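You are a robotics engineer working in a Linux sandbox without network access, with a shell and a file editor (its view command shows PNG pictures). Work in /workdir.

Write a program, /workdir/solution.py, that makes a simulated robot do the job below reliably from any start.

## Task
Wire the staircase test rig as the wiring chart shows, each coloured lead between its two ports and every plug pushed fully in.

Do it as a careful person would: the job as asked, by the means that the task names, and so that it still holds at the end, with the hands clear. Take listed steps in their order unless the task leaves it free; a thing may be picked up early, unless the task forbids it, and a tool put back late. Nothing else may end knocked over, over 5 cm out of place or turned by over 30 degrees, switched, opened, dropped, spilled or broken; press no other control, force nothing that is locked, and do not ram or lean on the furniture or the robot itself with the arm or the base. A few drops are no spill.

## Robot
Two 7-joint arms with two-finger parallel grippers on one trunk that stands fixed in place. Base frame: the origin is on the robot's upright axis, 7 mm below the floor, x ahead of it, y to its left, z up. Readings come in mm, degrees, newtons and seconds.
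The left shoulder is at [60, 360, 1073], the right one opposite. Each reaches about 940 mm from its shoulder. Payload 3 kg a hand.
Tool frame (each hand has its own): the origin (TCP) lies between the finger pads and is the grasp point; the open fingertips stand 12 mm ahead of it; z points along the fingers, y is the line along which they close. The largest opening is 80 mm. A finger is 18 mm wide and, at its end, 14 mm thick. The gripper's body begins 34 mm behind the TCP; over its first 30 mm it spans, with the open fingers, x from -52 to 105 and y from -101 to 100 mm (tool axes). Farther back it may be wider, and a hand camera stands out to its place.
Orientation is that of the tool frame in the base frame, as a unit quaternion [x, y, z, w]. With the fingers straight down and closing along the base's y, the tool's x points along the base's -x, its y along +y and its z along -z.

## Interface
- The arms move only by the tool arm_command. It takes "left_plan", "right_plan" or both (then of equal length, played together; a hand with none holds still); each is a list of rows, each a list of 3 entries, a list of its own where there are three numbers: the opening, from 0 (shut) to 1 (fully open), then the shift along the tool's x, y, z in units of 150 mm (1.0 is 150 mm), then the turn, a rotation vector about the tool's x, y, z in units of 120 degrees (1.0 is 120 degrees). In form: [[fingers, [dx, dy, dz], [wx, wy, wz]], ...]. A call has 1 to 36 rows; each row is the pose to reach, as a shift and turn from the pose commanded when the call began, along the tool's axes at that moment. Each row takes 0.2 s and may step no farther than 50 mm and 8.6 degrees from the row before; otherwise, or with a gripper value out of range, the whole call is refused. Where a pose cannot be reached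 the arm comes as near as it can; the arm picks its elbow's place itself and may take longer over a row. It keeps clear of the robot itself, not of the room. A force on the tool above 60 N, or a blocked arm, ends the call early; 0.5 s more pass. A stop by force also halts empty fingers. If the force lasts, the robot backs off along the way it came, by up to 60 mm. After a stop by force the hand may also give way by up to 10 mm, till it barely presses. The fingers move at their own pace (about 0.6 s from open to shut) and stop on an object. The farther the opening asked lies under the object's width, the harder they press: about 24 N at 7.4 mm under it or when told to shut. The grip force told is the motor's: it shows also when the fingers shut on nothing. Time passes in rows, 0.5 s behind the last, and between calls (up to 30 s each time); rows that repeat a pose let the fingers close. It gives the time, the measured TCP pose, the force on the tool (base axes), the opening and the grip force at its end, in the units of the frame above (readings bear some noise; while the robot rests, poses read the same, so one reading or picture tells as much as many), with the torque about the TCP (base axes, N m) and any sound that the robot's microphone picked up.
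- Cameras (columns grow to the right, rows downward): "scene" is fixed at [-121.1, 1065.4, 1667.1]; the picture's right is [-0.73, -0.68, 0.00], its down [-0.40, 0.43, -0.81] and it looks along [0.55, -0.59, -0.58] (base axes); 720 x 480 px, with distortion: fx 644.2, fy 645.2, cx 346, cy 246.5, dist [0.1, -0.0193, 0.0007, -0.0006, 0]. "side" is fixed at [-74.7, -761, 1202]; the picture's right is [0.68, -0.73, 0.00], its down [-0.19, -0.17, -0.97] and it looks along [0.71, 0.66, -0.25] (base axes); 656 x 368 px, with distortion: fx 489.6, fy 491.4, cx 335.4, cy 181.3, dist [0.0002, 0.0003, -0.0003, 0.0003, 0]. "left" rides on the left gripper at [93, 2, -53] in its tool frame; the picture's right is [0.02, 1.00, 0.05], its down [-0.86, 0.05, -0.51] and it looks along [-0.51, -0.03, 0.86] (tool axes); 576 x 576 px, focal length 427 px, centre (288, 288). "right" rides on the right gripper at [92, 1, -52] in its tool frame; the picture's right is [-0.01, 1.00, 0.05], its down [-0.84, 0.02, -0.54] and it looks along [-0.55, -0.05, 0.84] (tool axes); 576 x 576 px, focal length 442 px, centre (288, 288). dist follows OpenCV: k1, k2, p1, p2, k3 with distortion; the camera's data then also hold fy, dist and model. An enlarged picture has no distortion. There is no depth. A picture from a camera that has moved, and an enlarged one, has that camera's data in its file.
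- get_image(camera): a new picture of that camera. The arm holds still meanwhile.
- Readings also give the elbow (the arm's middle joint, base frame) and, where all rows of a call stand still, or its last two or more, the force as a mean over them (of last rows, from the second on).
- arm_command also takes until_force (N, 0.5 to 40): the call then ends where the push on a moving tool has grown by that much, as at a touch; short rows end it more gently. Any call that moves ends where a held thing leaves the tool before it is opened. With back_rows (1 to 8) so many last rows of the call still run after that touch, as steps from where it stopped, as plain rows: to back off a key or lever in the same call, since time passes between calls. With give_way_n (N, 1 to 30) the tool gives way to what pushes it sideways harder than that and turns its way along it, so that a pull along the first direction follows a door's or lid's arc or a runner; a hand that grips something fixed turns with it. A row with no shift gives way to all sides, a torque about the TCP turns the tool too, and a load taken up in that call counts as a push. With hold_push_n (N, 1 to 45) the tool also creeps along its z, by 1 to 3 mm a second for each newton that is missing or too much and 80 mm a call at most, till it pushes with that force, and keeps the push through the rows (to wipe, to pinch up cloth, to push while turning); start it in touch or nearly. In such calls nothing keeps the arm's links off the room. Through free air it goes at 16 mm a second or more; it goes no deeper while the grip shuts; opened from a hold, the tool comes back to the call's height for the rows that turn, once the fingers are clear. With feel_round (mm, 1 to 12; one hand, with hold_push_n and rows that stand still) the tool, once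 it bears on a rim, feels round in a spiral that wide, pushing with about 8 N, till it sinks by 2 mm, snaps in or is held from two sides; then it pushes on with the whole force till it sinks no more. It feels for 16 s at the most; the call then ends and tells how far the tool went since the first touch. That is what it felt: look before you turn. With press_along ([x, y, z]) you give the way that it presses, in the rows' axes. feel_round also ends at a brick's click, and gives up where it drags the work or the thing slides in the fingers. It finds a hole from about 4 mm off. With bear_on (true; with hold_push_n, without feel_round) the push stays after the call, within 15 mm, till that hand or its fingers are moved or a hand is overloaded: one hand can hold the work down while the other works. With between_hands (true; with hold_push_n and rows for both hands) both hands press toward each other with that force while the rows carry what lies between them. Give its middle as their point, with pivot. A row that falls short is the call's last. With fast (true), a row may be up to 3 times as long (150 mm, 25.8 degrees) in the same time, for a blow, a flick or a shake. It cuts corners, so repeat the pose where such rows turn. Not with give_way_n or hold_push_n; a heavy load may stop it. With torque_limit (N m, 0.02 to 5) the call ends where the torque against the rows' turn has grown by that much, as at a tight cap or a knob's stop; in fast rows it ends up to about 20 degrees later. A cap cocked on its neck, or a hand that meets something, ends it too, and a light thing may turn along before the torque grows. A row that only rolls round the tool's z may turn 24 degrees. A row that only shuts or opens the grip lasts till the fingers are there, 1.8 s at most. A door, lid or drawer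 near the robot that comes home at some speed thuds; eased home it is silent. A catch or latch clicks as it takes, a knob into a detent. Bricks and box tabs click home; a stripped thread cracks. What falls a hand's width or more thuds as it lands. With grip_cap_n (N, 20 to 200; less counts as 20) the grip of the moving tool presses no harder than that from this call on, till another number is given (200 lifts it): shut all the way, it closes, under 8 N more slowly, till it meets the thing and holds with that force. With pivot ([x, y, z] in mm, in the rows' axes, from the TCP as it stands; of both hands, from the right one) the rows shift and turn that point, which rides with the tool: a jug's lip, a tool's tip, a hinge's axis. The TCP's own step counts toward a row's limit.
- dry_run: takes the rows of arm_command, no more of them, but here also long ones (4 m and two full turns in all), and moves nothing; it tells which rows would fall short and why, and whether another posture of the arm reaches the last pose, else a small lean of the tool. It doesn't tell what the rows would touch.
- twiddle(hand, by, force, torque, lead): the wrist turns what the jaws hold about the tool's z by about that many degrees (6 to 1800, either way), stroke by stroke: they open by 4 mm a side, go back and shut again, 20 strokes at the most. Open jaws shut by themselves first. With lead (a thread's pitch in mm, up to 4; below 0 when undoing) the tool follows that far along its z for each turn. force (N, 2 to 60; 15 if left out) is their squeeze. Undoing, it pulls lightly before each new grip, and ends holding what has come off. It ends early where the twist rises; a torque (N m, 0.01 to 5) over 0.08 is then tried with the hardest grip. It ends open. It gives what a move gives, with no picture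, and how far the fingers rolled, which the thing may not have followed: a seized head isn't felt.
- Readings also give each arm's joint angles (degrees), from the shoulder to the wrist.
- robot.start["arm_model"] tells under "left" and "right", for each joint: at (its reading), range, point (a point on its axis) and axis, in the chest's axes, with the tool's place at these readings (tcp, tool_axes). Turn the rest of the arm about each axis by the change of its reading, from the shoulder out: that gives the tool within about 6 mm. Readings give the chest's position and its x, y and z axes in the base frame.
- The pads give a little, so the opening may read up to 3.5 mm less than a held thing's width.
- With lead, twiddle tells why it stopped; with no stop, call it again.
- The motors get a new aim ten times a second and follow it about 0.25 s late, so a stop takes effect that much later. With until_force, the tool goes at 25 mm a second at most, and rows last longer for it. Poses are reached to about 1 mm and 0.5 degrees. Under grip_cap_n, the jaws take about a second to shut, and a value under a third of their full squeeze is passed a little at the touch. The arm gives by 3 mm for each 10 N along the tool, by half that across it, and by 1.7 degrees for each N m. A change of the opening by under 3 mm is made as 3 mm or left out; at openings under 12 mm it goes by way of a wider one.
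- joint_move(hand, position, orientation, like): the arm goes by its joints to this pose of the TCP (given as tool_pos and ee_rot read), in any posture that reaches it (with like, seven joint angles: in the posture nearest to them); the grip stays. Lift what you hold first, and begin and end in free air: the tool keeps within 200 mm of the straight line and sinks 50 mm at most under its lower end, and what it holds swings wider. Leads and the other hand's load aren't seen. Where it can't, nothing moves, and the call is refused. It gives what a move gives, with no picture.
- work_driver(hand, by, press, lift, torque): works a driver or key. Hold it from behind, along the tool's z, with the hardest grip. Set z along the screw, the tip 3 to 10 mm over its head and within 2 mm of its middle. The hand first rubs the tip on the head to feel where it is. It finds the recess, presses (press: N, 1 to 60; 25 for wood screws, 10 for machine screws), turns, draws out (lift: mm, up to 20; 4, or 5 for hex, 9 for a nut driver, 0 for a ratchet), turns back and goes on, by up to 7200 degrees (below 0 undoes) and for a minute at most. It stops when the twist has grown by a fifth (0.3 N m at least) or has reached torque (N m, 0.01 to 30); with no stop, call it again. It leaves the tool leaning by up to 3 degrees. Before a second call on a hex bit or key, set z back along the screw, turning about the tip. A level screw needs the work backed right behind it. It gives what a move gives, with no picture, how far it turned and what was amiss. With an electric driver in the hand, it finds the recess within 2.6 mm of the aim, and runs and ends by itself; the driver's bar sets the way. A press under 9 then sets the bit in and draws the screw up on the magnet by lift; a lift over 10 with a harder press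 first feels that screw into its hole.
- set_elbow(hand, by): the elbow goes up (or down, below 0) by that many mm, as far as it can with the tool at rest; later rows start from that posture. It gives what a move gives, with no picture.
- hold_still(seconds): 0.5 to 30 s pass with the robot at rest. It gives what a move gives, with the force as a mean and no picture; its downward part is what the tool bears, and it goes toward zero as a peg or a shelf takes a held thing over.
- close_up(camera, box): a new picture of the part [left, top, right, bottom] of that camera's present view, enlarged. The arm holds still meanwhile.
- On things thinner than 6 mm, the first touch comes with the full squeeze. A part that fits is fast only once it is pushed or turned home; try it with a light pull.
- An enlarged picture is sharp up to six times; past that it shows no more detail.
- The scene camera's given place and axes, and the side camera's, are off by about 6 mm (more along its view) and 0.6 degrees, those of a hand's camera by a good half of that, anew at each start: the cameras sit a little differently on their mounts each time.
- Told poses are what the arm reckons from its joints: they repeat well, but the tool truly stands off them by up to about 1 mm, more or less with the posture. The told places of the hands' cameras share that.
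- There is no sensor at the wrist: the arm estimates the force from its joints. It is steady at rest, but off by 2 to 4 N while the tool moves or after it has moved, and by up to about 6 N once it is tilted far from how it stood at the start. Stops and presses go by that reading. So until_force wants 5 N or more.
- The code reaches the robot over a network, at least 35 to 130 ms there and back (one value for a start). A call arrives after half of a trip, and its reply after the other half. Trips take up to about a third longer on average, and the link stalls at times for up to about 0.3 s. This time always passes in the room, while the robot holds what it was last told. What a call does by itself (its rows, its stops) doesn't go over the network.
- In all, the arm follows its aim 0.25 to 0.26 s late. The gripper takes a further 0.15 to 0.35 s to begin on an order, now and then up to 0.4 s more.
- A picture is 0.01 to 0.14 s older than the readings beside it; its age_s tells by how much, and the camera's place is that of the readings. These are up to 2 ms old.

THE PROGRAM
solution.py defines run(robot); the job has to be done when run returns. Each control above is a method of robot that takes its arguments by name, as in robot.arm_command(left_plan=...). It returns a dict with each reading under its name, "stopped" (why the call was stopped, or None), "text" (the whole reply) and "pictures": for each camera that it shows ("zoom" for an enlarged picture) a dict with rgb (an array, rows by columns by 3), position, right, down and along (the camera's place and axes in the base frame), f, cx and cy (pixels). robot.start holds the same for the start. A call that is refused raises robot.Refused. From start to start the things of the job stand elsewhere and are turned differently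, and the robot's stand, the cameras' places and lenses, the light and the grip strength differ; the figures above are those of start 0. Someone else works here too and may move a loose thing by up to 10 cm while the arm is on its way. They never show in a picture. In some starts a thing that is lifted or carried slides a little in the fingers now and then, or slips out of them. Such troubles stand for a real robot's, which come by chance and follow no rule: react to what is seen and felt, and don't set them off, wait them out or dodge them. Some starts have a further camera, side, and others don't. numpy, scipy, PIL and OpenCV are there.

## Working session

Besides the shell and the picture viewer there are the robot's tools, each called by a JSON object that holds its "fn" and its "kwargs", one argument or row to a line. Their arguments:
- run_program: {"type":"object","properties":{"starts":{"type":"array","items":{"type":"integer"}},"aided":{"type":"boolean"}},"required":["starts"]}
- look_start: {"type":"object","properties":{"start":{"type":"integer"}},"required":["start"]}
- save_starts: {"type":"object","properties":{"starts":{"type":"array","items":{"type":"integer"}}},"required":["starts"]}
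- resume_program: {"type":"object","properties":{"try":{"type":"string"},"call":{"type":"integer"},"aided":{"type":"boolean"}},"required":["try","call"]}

Start 0 reads:
clock: 0.0
left_tool_pos: [482.1, 362.0, 1079.8]
left_ee_rot: [0.002, 1.0, 0.0, 0.001]
left_wrist_force: [0.0, 0.0, 0.0]
left_wrist_torque: [0.0, 0.0, 0.0]
left_opening: 79.9
left_gripper_force: 0.1
left_joint angles: [0.8, -22.3, -1.0, 140.7, -0.5, 61.5, 0.0]
left_elbow: [16.9, 361.7, 1396.9]
right_tool_pos: [423.3, -570.4, 1048.4]
right_ee_rot: [0.0, 1.0, 0.0, 0.0]
right_wrist_force: [0.0, 0.0, 0.0]
right_wrist_torque: [0.0, 0.0, 0.0]
right_opening: 79.9
right_gripper_force: 0.0
right_joint angles: [-30.4, -20.6, 0.3, 144.0, 0.1, 56.6, -30.1]
right_elbow: [31.0, -342.0, 1397.9]
chest position: [0.2, -0.0, 1072.9]
chest axes: [[1.0, 0.0, 0.0], [0.0, 1.0, 0.0], [0.0, 0.0, 1.0]]
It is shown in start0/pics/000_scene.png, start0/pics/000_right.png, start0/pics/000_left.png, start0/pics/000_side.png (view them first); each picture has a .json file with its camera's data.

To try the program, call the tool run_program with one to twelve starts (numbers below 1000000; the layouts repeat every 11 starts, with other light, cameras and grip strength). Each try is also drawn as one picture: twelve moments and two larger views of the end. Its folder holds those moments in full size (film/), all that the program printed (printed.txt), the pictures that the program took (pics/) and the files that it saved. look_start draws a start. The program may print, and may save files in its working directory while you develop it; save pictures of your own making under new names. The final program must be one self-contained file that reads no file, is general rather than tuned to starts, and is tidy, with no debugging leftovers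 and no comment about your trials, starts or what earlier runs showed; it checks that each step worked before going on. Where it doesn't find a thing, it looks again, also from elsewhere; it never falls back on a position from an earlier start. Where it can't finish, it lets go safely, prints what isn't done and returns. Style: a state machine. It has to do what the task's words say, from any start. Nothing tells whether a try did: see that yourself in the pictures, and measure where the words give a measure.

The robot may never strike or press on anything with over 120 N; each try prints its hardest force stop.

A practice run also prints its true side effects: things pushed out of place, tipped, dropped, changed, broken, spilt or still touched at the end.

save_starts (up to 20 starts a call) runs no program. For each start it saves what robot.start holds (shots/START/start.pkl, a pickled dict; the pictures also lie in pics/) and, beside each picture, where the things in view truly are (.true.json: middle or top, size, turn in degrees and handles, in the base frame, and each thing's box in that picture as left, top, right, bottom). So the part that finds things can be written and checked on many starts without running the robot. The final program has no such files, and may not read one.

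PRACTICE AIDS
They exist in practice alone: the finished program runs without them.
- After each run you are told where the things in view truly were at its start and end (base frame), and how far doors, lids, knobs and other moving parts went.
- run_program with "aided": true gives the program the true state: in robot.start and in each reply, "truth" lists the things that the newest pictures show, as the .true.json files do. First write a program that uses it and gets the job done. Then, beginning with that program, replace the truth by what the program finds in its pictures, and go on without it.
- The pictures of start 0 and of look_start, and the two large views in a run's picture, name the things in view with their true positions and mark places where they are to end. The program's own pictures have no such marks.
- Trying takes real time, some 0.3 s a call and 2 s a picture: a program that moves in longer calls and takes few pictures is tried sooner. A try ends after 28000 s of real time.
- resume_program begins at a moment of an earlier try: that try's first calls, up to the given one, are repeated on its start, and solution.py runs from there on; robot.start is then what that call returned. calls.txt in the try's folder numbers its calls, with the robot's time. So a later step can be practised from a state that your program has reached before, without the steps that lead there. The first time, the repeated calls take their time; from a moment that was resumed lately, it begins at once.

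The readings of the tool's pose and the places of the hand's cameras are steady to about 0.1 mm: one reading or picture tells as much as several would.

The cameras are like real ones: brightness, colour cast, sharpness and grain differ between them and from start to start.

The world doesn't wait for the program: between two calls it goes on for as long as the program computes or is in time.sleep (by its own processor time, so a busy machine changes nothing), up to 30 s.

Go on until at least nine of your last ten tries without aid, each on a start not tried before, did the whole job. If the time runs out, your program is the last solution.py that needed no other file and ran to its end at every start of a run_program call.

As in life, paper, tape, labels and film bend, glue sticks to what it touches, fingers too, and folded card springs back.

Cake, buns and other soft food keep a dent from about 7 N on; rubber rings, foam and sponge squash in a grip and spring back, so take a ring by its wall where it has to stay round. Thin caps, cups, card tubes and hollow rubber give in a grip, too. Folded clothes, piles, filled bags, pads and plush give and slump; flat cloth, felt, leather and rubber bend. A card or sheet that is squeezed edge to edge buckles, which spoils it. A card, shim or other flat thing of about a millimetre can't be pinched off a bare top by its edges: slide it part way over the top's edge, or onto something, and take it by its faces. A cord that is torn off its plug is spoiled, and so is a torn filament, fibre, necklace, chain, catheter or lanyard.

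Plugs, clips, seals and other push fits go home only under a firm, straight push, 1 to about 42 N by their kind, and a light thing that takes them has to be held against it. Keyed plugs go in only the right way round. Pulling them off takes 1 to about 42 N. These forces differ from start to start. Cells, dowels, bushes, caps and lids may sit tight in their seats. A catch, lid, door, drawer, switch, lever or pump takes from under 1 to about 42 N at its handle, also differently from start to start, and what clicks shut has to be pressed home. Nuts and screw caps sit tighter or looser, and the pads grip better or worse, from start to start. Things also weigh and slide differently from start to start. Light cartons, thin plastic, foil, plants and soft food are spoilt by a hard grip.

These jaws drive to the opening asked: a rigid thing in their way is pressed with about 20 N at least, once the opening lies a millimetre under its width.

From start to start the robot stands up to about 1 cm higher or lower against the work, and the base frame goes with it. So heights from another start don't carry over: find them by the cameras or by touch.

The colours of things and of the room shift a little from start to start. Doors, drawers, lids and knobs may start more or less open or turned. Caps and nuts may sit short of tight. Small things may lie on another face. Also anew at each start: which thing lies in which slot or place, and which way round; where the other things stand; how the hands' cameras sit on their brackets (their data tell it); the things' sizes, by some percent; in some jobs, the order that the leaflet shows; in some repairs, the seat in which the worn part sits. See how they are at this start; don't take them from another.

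```bash
cd /workdir; ls -laR . | head -50; cat start0/pics/*.json; nproc; free -g; python3 -c "import cv2, numpy, scipy; print(cv2.__version__, numpy.__version__, scipy.__version__)"
```

```text
.:
total 16
drwxr-xr-x  4 agent agent 4096 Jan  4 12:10 .
drwxr-xr-x 22 root  root  4096 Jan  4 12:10 ..
drwxr-xr-x  2 agent agent 4096 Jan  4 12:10 pics
drwxr-xr-x  3 agent agent 4096 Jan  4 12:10 start0

./pics:
total 8
drwxr-xr-x 2 agent agent 4096 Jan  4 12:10 .
drwxr-xr-x 4 agent agent 4096 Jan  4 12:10 ..

./start0:
total 12
drwxr-xr-x 3 agent agent 4096 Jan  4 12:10 .
drwxr-xr-x 4 agent agent 4096 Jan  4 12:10 ..
drwxr-xr-x 2 agent agent 4096 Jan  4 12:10 pics

./start0/pics:
total 1672
drwxr-xr-x 2 agent agent   4096 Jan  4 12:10 .
drwxr-xr-x 3 agent agent   4096 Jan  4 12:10 ..
-rw-r--r-- 1 agent agent    196 Jan  1  1970 000_left.json
-rw-r--r-- 1 agent agent 470242 Jan  1  1970 000_left.png
-rw-r--r-- 1 agent agent    197 Jan  1  1970 000_right.json
-rw-r--r-- 1 agent agent 289781 Jan  1  1970 000_right.png
-rw-r--r-- 1 agent agent    274 Jan  1  1970 000_scene.json
-rw-r--r-- 1 agent agent 547406 Jan  1  1970 000_scene.png
-rw-r--r-- 1 agent agent    273 Jan  1  1970 000_side.json
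-rw-r--r-- 1 agent agent 374179 Jan  1  1970 000_side.png
{"position": [388.4, 363.2, 1133.7], "right": [-0.0186, 0.9985, -0.0525], "down": [0.8576, 0.0429, 0.5125], "along": [0.514, -0.0355, -0.857], "f": 426.9, "cx": 288.0, "cy": 288.0, "age_s": 0.021}{"position": [330.1, -568.0, 1099.8], "right": [0.0069, 0.9987, -0.0504], "down": [0.838, 0.0217, 0.5452], "along": [0.5455, -0.0461, -0.8368], "f": 441.5, "cx": 288.0, "cy": 288.0, "age_s": 0.034}{"position": [-121.1, 1065.4, 1667.1], "right": [-0.7304, -0.6831, 0.0], "down": [-0.3989, 0.4265, -0.8117], "along": [0.5545, -0.5929, -0.584], "f": 644.2, "cx": 346.0, "cy": 246.5, "fy": 645.2, "dist": [0.1, -0.0193, 0.0007, -0.0006, 0], "model": "radial", "age_s": 0.055}{"position": [-74.7, -761.0, 1202.0], "right": [0.6797, -0.7335, 0.0], "down": [-0.1869, -0.1732, -0.967], "along": [0.7093, 0.6573, -0.2548], "f": 489.6, "cx": 335.4, "cy": 181.3, "fy": 491.4, "dist": [0.0002, 0.0003, -0.0003, 0.0003, 0], "model": "radial", "age_s": 0.07}2
               total        used        free      shared  buff/cache   available
Mem:               3           0           3           0           0           3
Swap:              0           0           0
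4.12.0 2.3.5 1.16.1
```

View /workdir/start0/pics/000_scene.png

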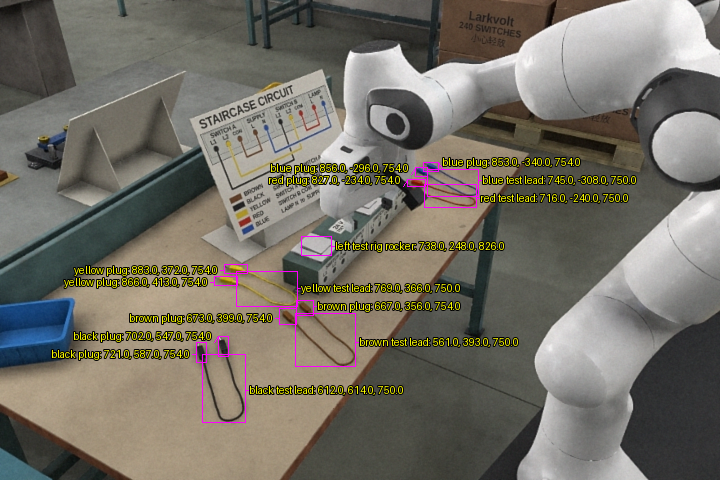

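View /workdir/start0/pics/000_right.png

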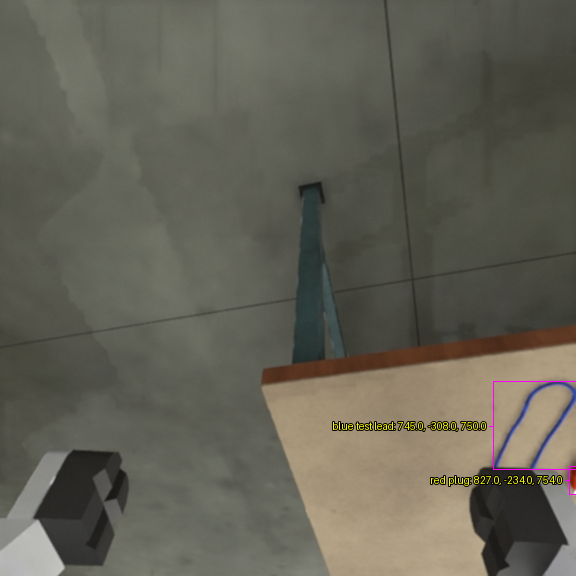

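View /workdir/start0/pics/000_left.png

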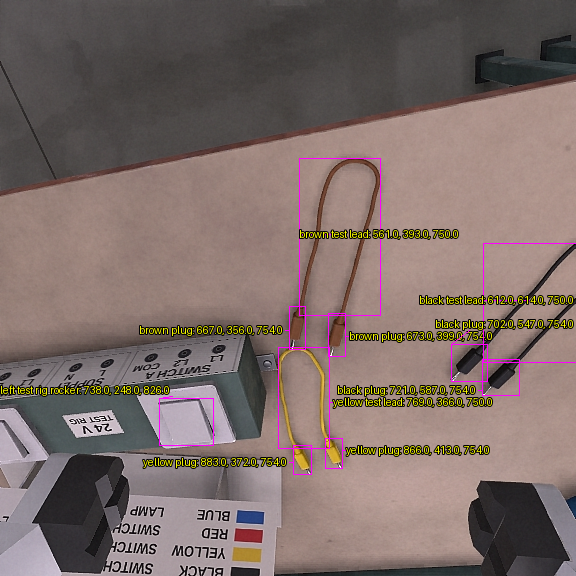

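View /workdir/start0/pics/000_side.png

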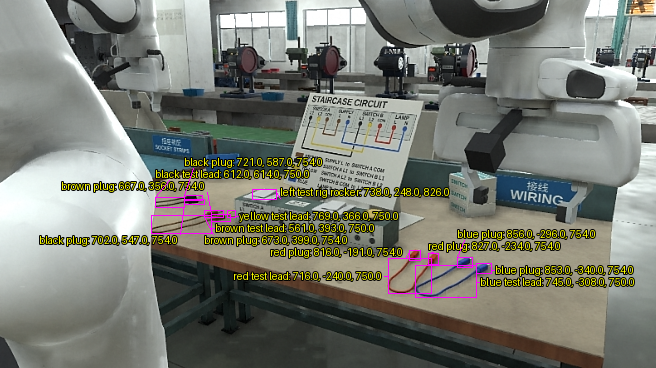

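{"fn": "save_starts", "kwargs": {
  "starts": [0,1,2,3,4,5,6,7,8,9,10,11,12,13,14,15,16,17,18,19]
}}

```text
shots/0: start.pkl, pics/000_scene.true.json, pics/000_right.true.json, pics/000_left.true.json, pics/000_side.true.json
shots/1: start.pkl, pics/000_scene.true.json, pics/000_right.true.json, pics/000_left.true.json, pics/000_side.true.json
shots/2: start.pkl, pics/000_scene.true.json, pics/000_right.true.json, pics/000_left.true.json, pics/000_side.true.json
shots/3: start.pkl, pics/000_scene.true.json, pics/000_right.true.json, pics/000_left.true.json, pics/000_side.true.json
shots/4: start.pkl, pics/000_scene.true.json, pics/000_right.true.json, pics/000_left.true.json, pics/000_side.true.json
shots/5: start.pkl, pics/000_scene.true.json, pics/000_right.true.json, pics/000_left.true.json, pics/000_side.true.json
shots/6: start.pkl, pics/000_scene.true.json, pics/000_right.true.json, pics/000_left.true.json, pics/000_side.true.json
shots/7: start.pkl, pics/000_scene.true.json, pics/000_right.true.json, pics/000_left.true.json, pics/000_side.true.json
shots/8: start.pkl, pics/000_scene.true.json, pics/000_right.true.json, pics/000_left.true.json, pics/000_side.true.json
shots/9: start.pkl, pics/000_scene.true.json, pics/000_right.true.json, pics/000_left.true.json, pics/000_side.true.json
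shots/10: start.pkl, pics/000_scene.true.json, pics/000_right.true.json, pics/000_left.true.json, pics/000_side.true.json
shots/11: start.pkl, pics/000_scene.true.json, pics/000_right.true.json, pics/000_left.true.json, pics/000_side.true.json
shots/12: start.pkl, pics/000_scene.true.json, pics/000_right.true.json, pics/000_left.true.json, pics/000_side.true.json
shots/13: start.pkl, pics/000_scene.true.json, pics/000_right.true.json, pics/000_left.true.json, pics/000_side.true.json
shots/14: start.pkl, pics/000_scene.true.json, pics/000_right.true.json, pics/000_left.true.json, pics/000_side.true.json
shots/15: start.pkl, pics/000_scene.true.json, pics/000_right.true.json, pics/000_left.true.json, pics/000_side.true.json
shots/16: start.pkl, pics/000_scene.true.json, pics/000_right.true.json, pics/000_left.true.json, pics/000_side.true.json
shots/17: start.pkl, pics/000_scene.true.json, pics/000_right.true.json, pics/000_left.true.json, pics/000_side.true.json
shots/18: start.pkl, pics/000_scene.true.json, pics/000_right.true.json, pics/000_left.true.json, pics/000_side.true.json
shots/19: start.pkl, pics/000_scene.true.json, pics/000_right.true.json, pics/000_left.true.json, pics/000_side.true.json
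```

```bash
cd /workdir; ls shots/0/pics; for c in scene left side; do cat shots/0/pics/000_$c.true.json; echo; done; python3 -c "
import pickle
s=pickle.load(open('shots/0/start.pkl','rb'))
for k,v in s.items():
    if k=='pictures':
        for c,p in v.items(): print(c,{a:(b if a!='rgb' else b.shape) for a,b in p.items()})
    else: print(k,repr(v))
"
```

```text
000_left.json
000_left.png
000_left.true.json
000_right.json
000_right.png
000_right.true.json
000_scene.json
000_scene.png
000_scene.true.json
000_side.json
000_side.png
000_side.true.json
{"time_s": 0.0, "things": [{"name": "brown test lead", "centre": [561.0, 393.0, 750.0], "corners": [[640.0, 360.0, 754.0], [647.0, 403.0, 754.0], [495.0, 420.0, 749.0], [491.0, 387.0, 749.0]], "top_z": 754.0, "box": [295, 313, 355, 366]}, {"name": "brown plug", "centre": [673.0, 399.0, 754.0], "size": [13.0, 13.0, 57.0], "yaw": -98.0, "tilt": 90, "foot_top_z": [747.0, 760.0], "box": [279, 308, 296, 324]}, {"name": "brown plug", "centre": [667.0, 356.0, 754.0], "size": [13.0, 13.0, 57.0], "yaw": -98.0, "tilt": 90, "foot_top_z": [747.0, 760.0], "box": [296, 300, 313, 315]}, {"name": "black test lead", "centre": [612.0, 614.0, 750.0], "corners": [[678.0, 558.0, 754.0], [697.0, 598.0, 754.0], [556.0, 659.0, 749.0], [543.0, 628.0, 749.0]], "top_z": 754.0, "box": [202, 354, 245, 422]}, {"name": "black plug", "centre": [721.0, 587.0, 754.0], "size": [13.0, 13.0, 57.0], "yaw": -115.0, "tilt": 90, "foot_top_z": [747.0, 760.0], "box": [196, 342, 206, 362]}, {"name": "black plug", "centre": [702.0, 547.0, 754.0], "size": [13.0, 13.0, 57.0], "yaw": -115.0, "tilt": 90, "foot_top_z": [747.0, 760.0], "box": [218, 336, 228, 356]}, {"name": "yellow test lead", "centre": [769.0, 366.0, 750.0], "corners": [[858.0, 362.0, 754.0], [842.0, 403.0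, 754.0], [701.0, 370.0, 749.0], [703.0, 346.0, 749.0]], "top_z": 754.0, "box": [236, 271, 297, 306]}, {"name": "yellow plug", "centre": [866.0, 413.0, 754.0], "size": [13.0, 13.0, 57.0], "yaw": -68.0, "tilt": 90, "foot_top_z": [747.0, 760.0], "box": [214, 276, 237, 285]}, {"name": "yellow plug", "centre": [883.0, 372.0, 754.0], "size": [13.0, 13.0, 57.0], "yaw": -68.0, "tilt": 90, "foot_top_z": [747.0, 760.0], "box": [224, 264, 247, 273]}, {"name": "red test lead", "centre": [716.0, -240.0, 750.0], "corners": [[657.0, -275.0, 749.0], [801.0, -241.0, 754.0], [791.0, -198.0, 754.0], [649.0, -242.0, 749.0]], "top_z": 754.0, "box": [424, 184, 476, 207]}, {"name": "red plug", "centre": [816.0, -191.0, 754.0], "size": [13.0, 13.0, 57.0], "yaw": -76.0, "tilt": 90, "foot_top_z": [747.0, 760.0]}, {"name": "red plug", "centre": [827.0, -234.0, 754.0], "size": [13.0, 13.0, 57.0], "yaw": -76.0, "tilt": 90, "foot_top_z": [747.0, 760.0], "box": [407, 179, 425, 186]}, {"name": "blue test lead", "centre": [745.0, -308.0, 750.0], "corners": [[826.0, -337.0, 754.0], [830.0, -294.0, 754.0], [678.0, -287.0, 749.0], [676.0, -319.0, 749.0]], "top_z": 754.0, "box": [427, 169, 478, 196]}, {"name": "blue plug", "centre": [856.0, -296.0, 754.0], "size": [13.0, 13.0, 57.0], "yaw": -95.0, "tilt": 90, "foot_top_z": [747.0, 760.0], "box": [415, 167, 427, 176]}, {"name": "blue plug", "centre": [853.0, -340.0, 754.0], "size": [13.0, 13.0, 57.0], "yaw": -95.0, "tilt": 90, "foot_top_z": [747.0, 760.0], "box": [423, 162, 438, 171]}, {"name": "left test rig rocker", "centre": [738.0, 248.0, 826.0], "handles": [[754.0, 252.0, 833.0]], "moves": "turns", "axis": [-0.22, 0.97, 0.0], "pivot": [738.0, 248.0, 825.0], "now": -6.0, "shut_open": [-6.0, 6.0], "box": [301, 236, 331, 255]}]}
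{"time_s": 0.0, "things": [{"name": "brown test lead", "centre": [561.0, 393.0, 750.0], "corners": [[640.0, 360.0, 754.0], [647.0, 403.0, 754.0], [495.0, 420.0, 749.0], [491.0, 387.0, 749.0]], "top_z": 754.0, "box": [299, 158, 380, 315]}, {"name": "brown plug", "centre": [673.0, 399.0, 754.0], "size": [13.0, 13.0, 57.0], "yaw": -98.0, "tilt": 90, "foot_top_z": [747.0, 760.0], "box": [328, 313, 345, 356]}, {"name": "brown plug", "centre": [667.0, 356.0, 754.0], "size": [13.0, 13.0, 57.0], "yaw": -98.0, "tilt": 90, "foot_top_z": [747.0, 760.0], "box": [289, 306, 305, 349]}, {"name": "black test lead", "centre": [612.0, 614.0, 750.0], "corners": [[678.0, 558.0, 754.0], [697.0, 598.0, 754.0], [556.0, 659.0, 749.0], [543.0, 628.0, 749.0]], "top_z": 754.0, "box": [483, 243, 576, 362]}, {"name": "black plug", "centre": [721.0, 587.0, 754.0], "size": [13.0, 13.0, 57.0], "yaw": -115.0, "tilt": 90, "foot_top_z": [747.0, 760.0], "box": [482, 359, 519, 395]}, {"name": "black plug", "centre": [702.0, 547.0, 754.0], "size": [13.0, 13.0, 57.0], "yaw": -115.0, "tilt": 90, "foot_top_z": [747.0, 760.0], "box": [451, 344, 487, 381]}, {"name": "yellow test lead", "centre": [769.0, 366.0, 750.0], "corners": [[858.0, 362.0, 754.0], [842.0, 403.0, 754.0], [701.0, 370.0, 749.0], [703.0, 346.0, 749.0]], "top_z": 754.0, "box": [278, 347, 329, 448]}, {"name": "yellow plug", "centre": [866.0, 413.0, 754.0], "size": [13.0, 13.0, 57.0], "yaw": -68.0, "tilt": 90, "foot_top_z": [747.0, 760.0], "box": [325, 438, 342, 468]}, {"name": "yellow plug", "centre": [883.0, 372.0, 754.0], "size": [13.0, 13.0, 57.0], "yaw": -68.0, "tilt": 90, "foot_top_z": [747.0, 760.0], "box": [293, 445, 311, 474]}, {"name": "red test lead", "centre": [716.0, -240.0, 750.0], "corners": [[657.0, -275.0, 749.0], [801.0, -241.0, 754.0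], [791.0, -198.0, 754.0], [649.0, -242.0, 749.0]], "top_z": 754.0}, {"name": "red plug", "centre": [816.0, -191.0, 754.0], "size": [13.0, 13.0, 57.0], "yaw": -76.0, "tilt": 90, "foot_top_z": [747.0, 760.0]}, {"name": "red plug", "centre": [827.0, -234.0, 754.0], "size": [13.0, 13.0, 57.0], "yaw": -76.0, "tilt": 90, "foot_top_z": [747.0, 760.0]}, {"name": "blue test lead", "centre": [745.0, -308.0, 750.0], "corners": [[826.0, -337.0, 754.0], [830.0, -294.0, 754.0], [678.0, -287.0, 749.0], [676.0, -319.0, 749.0]], "top_z": 754.0}, {"name": "blue plug", "centre": [856.0, -296.0, 754.0], "size": [13.0, 13.0, 57.0], "yaw": -95.0, "tilt": 90, "foot_top_z": [747.0, 760.0]}, {"name": "blue plug", "centre": [853.0, -340.0, 754.0], "size": [13.0, 13.0, 57.0], "yaw": -95.0, "tilt": 90, "foot_top_z": [747.0, 760.0]}, {"name": "left test rig rocker", "centre": [738.0, 248.0, 826.0], "handles": [[754.0, 252.0, 833.0]], "moves": "turns", "axis": [-0.22, 0.97, 0.0], "pivot": [738.0, 248.0, 825.0], "now": -6.0, "shut_open": [-6.0, 6.0], "box": [159, 398, 213, 445]}]}
{"time_s": 0.0, "things": [{"name": "brown test lead", "centre": [561.0, 393.0, 750.0], "corners": [[640.0, 360.0, 754.0], [647.0, 403.0, 754.0], [495.0, 420.0, 749.0], [491.0, 387.0, 749.0]], "top_z": 754.0, "box": [151, 215, 211, 233]}, {"name": "brown plug", "centre": [673.0, 399.0, 754.0], "size": [13.0, 13.0, 57.0], "yaw": -98.0, "tilt": 90, "foot_top_z": [747.0, 760.0], "box": [204, 210, 223, 217]}, {"name": "brown plug", "centre": [667.0, 356.0, 754.0], "size": [13.0, 13.0, 57.0], "yaw": -98.0, "tilt": 90, "foot_top_z": [747.0, 760.0], "box": [211, 214, 230, 221]}, {"name": "black test lead", "centre": [612.0, 614.0, 750.0], "corners": [[678.0, 558.0, 754.0], [697.0, 598.0, 754.0], [556.0, 659.0, 749.0], [543.0, 628.0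, 749.0]], "top_z": 754.0, "box": [155, 197, 184, 207]}, {"name": "black plug", "centre": [721.0, 587.0, 754.0], "size": [13.0, 13.0, 57.0], "yaw": -115.0, "tilt": 90, "foot_top_z": [747.0, 760.0], "box": [184, 195, 202, 200]}, {"name": "black plug", "centre": [702.0, 547.0, 754.0], "size": [13.0, 13.0, 57.0], "yaw": -115.0, "tilt": 90, "foot_top_z": [747.0, 760.0], "box": [184, 199, 204, 204]}, {"name": "yellow test lead", "centre": [769.0, 366.0, 750.0], "corners": [[858.0, 362.0, 754.0], [842.0, 403.0, 754.0], [701.0, 370.0, 749.0], [703.0, 346.0, 749.0]], "top_z": 754.0, "box": [227, 210, 235, 217]}, {"name": "yellow plug", "centre": [866.0, 413.0, 754.0], "size": [13.0, 13.0, 57.0], "yaw": -68.0, "tilt": 90, "foot_top_z": [747.0, 760.0]}, {"name": "yellow plug", "centre": [883.0, 372.0, 754.0], "size": [13.0, 13.0, 57.0], "yaw": -68.0, "tilt": 90, "foot_top_z": [747.0, 760.0]}, {"name": "red test lead", "centre": [716.0, -240.0, 750.0], "corners": [[657.0, -275.0, 749.0], [801.0, -241.0, 754.0], [791.0, -198.0, 754.0], [649.0, -242.0, 749.0]], "top_z": 754.0, "box": [388, 258, 431, 293]}, {"name": "red plug", "centre": [816.0, -191.0, 754.0], "size": [13.0, 13.0, 57.0], "yaw": -76.0, "tilt": 90, "foot_top_z": [747.0, 760.0], "box": [409, 250, 420, 260]}, {"name": "red plug", "centre": [827.0, -234.0, 754.0], "size": [13.0, 13.0, 57.0], "yaw": -76.0, "tilt": 90, "foot_top_z": [747.0, 760.0], "box": [428, 253, 438, 264]}, {"name": "blue test lead", "centre": [745.0, -308.0, 750.0], "corners": [[826.0, -337.0, 754.0], [830.0, -294.0, 754.0], [678.0, -287.0, 749.0], [676.0, -319.0, 749.0]], "top_z": 754.0, "box": [415, 265, 476, 297]}, {"name": "blue plug", "centre": [856.0, -296.0, 754.0], "size": [13.0, 13.0, 57.0], "yaw": -95.0, "tilt": 90, "foot_top_z": [747.0, 760.0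], "box": [457, 257, 472, 267]}, {"name": "blue plug", "centre": [853.0, -340.0, 754.0], "size": [13.0, 13.0, 57.0], "yaw": -95.0, "tilt": 90, "foot_top_z": [747.0, 760.0], "box": [476, 263, 491, 273]}, {"name": "left test rig rocker", "centre": [738.0, 248.0, 826.0], "handles": [[754.0, 252.0, 833.0]], "moves": "turns", "axis": [-0.22, 0.97, 0.0], "pivot": [738.0, 248.0, 825.0], "now": -6.0, "shut_open": [-6.0, 6.0], "box": [252, 189, 276, 199]}]}
stopped None
text 'clock: 0.0\nleft_tool_pos: [482.1, 362.0, 1079.8]\nleft_ee_rot: [0.002, 1.0, 0.0, 0.001]\nleft_wrist_force: [0.0, 0.0, 0.0]\nleft_wrist_torque: [0.0, 0.0, 0.0]\nleft_opening: 79.9\nleft_gripper_force: 0.1\nleft_joint angles: [0.8, -22.3, -1.0, 140.7, -0.5, 61.5, 0.0]\nleft_elbow: [16.9, 361.7, 1396.9]\nright_tool_pos: [423.3, -570.4, 1048.4]\nright_ee_rot: [0.0, 1.0, 0.0, 0.0]\nright_wrist_force: [0.0, 0.0, 0.0]\nright_wrist_torque: [0.0, 0.0, 0.0]\nright_opening: 79.9\nright_gripper_force: 0.0\nright_joint angles: [-30.4, -20.6, 0.3, 144.0, 0.1, 56.6, -30.1]\nright_elbow: [31.0, -342.0, 1397.9]\nchest position: [0.2, -0.0, 1072.9]\nchest axes: [[1.0, 0.0, 0.0], [0.0, 1.0, 0.0], [0.0, 0.0, 1.0]]'
clock 0.0
left_tool_pos [482.1, 362.0, 1079.8]
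left_ee_rot [0.002, 1.0, 0.0, 0.001]
left_wrist_force [0.0, 0.0, 0.0]
left_wrist_torque [0.0, 0.0, 0.0]
left_opening 79.9
left_gripper_force 0.1
left_joint angles [0.8, -22.3, -1.0, 140.7, -0.5, 61.5, 0.0]
left_elbow [16.9, 361.7, 1396.9]
right_tool_pos [423.3, -570.4, 1048.4]
right_ee_rot [0.0, 1.0, 0.0, 0.0]
right_wrist_force [0.0, 0.0, 0.0]
right_wrist_torque [0.0, 0.0, 0.0]
right_opening 79.9
right_gripper_force 0.0
right_joint angles [-30.4, -20.6, 0.3, 144.0, 0.1, 56.6, -30.1]
right_elbow [31.0, -342.0, 1397.9]
chest position [0.2, -0.0, 1072.9]
chest axes [[1.0, 0.0, 0.0], [0.0, 1.0, 0.0], [0.0, 0.0, 1.0]]
scene {'position': array([-121.1, 1065.4, 1667.1]), 'right': array([-0.7304, -0.6831,  0.    ]), 'down': array([-0.3989,  0.4265, -0.8117]), 'along': array([ 0.5545, -0.5929, -0.584 ]), 'f': 644.2, 'cx': 346.0, 'cy': 246.5, 'fy': 645.2, 'dist': array([ 0.1   , -0.0193,  0.0007, -0.0006,  0.    ]), 'model': 'radial', 'age_s': 0.055, 'rgb': (480, 720, 3)}
right {'position': array([ 330.1, -568. , 1099.8]), 'right': array([ 0.0069,  0.9987, -0.0504]), 'down': array([0.838 , 0.0217, 0.5452]), 'along': array([ 0.5455, -0.0461, -0.8368]), 'f': 441.5, 'cx': 288.0, 'cy': 288.0, 'age_s': 0.034, 'rgb': (576, 576, 3)}
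left {'position': array([ 388.4,  363.2, 1133.7]), 'right': array([-0.0186,  0.9985, -0.0525]), 'down': array([0.8576, 0.0429, 0.5125]), 'along': array([ 0.514 , -0.0355, -0.857 ]), 'f': 426.9, 'cx': 288.0, 'cy': 288.0, 'age_s': 0.021, 'rgb': (576, 576, 3)}
side {'position': array([ -74.7, -761. , 1202. ]), 'right': array([ 0.6797, -0.7335,  0.    ]), 'down': array([-0.1869, -0.1732, -0.967 ]), 'along': array([ 0.7093,  0.6573, -0.2548]), 'f': 489.6, 'cx': 335.4, 'cy': 181.3, 'fy': 491.4, 'dist': array([ 0.0002,  0.0003, -0.0003,  0.0003,  0.    ]), 'model': 'radial', 'age_s': 0.07, 'rgb': (368, 656, 3)}
arm_model {'left': {'at': [0.85, -22.27, -1.01, 140.65, -0.49, 61.52, -0.03], 'range': [[-164.0, 164.0], [-99.0, 99.0], [-164.0, 164.0], [6.0, 174.0], [-164.0, 164.0], [-33.0, 179.0], [-209.0, 119.0]], 'point': [[60.0, 360.0, 0.0], [60.0, 360.0, 0.0], [-59.7, 361.8, 292.4], [16.6, 362.1, 323.7], [393.7, 361.9, 213.7], [393.7, 361.9, 213.7], [481.9, 361.8, 106.9]], 'axis': [[0.0, 0.0, -1.0], [0.0148, 0.9999, 0.0], [0.3789, -0.0056, -0.9254], [-0.0015, 1.0, -0.0067], [-0.8798, 0.0019, 0.4754], [0.0026, 1.0, 0.0008], [-0.0016, -0.0008, 1.0]], 'slides': [False, False, False, False, False, False, False], 'tcp': [482.0, 361.9, 6.9], 'tool_axes': [[-1.0, 0.0031, -0.0016], [0.0031, 1.0, 0.0008], [0.0016, 0.0008, -1.0]]}, 'right': {'at': [-30.4, -20.63, 0.32, 144.02, 0.13, 56.61, -30.14], 'range': [[-164.0, 164.0], [-99.0, 99.0], [-164.0, 164.0], [6.0, 174.0], [-164.0, 164.0], [-33.0, 179.0], [-209.0, 119.0]], 'point': [[60.0, -360.0, 0.0], [60.0, -360.0, 0.0], [-36.0, -303.7, 295.7], [30.8, -342.3, 324.8], [347.3, -526.2, 182.3], [347.3, -526.2, 182.3], [423.4, -570.4, 75.3]], 'axis': [[0.0, 0.0, 1.0], [0.5061, 0.8625, 0.0], [-0.3039, 0.1783, 0.9359], [0.5016, 0.8651, -0.002], [0.7217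, -0.4197, -0.5504], [0.5027, 0.8645, 0.0], [0.0, 0.0, -1.0]], 'slides': [False, False, False, False, False, False, False], 'tcp': [423.4, -570.4, -24.7], 'tool_axes': [[-1.0, 0.0006, 0.0], [0.0006, 1.0, 0.0], [0.0, 0.0, -1.0]]}}
```

```bash
cd /workdir; mkdir -p tmp; python3 -c "
import cv2,numpy as np
for n,rng in enumerate([range(0,6),range(6,12),range(12,18)]):
    ims=[cv2.resize(cv2.imread(f'shots/{i}/pics/000_scene.png'),(720,480)) for i in rng]
    cv2.imwrite(f'tmp/scenes{n}.png',np.vstack([np.hstack(ims[j:j+2]) for j in (0,2,4)]))
for i in range(20):
    print(i,[cv2.imread(f'shots/{i}/pics/000_{c}.png').shape for c in ('scene','side','left','right')])
"
```

```text
0 [(480, 720, 3), (368, 656, 3), (576, 576, 3), (576, 576, 3)]
1 [(480, 720, 3), (368, 656, 3), (576, 576, 3), (576, 576, 3)]
2 [(480, 720, 3), (368, 656, 3), (576, 576, 3), (576, 576, 3)]
3 [(480, 720, 3), (368, 656, 3), (576, 576, 3), (576, 576, 3)]
4 [(480, 720, 3), (368, 656, 3), (576, 576, 3), (576, 576, 3)]
5 [(480, 720, 3), (368, 656, 3), (576, 576, 3), (576, 576, 3)]
6 [(480, 720, 3), (368, 656, 3), (576, 576, 3), (576, 576, 3)]
7 [(480, 720, 3), (368, 656, 3), (576, 576, 3), (576, 576, 3)]
8 [(480, 720, 3), (368, 656, 3), (576, 576, 3), (576, 576, 3)]
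9 [(480, 720, 3), (368, 656, 3), (576, 576, 3), (576, 576, 3)]
10 [(480, 720, 3), (368, 656, 3), (576, 576, 3), (576, 576, 3)]
11 [(480, 720, 3), (368, 656, 3), (576, 576, 3), (576, 576, 3)]
12 [(480, 720, 3), (368, 656, 3), (576, 576, 3), (576, 576, 3)]
13 [(480, 720, 3), (368, 656, 3), (576, 576, 3), (576, 576, 3)]
14 [(480, 720, 3), (368, 656, 3), (576, 576, 3), (576, 576, 3)]
15 [(480, 720, 3), (368, 656, 3), (576, 576, 3), (576, 576, 3)]
16 [(480, 720, 3), (368, 656, 3), (576, 576, 3), (576, 576, 3)]
17 [(480, 720, 3), (368, 656, 3), (576, 576, 3), (576, 576, 3)]
18 [(480, 720, 3), (368, 656, 3), (576, 576, 3), (576, 576, 3)]
19 [(480, 720, 3), (368, 656, 3), (576, 576, 3), (576, 576, 3)]
```

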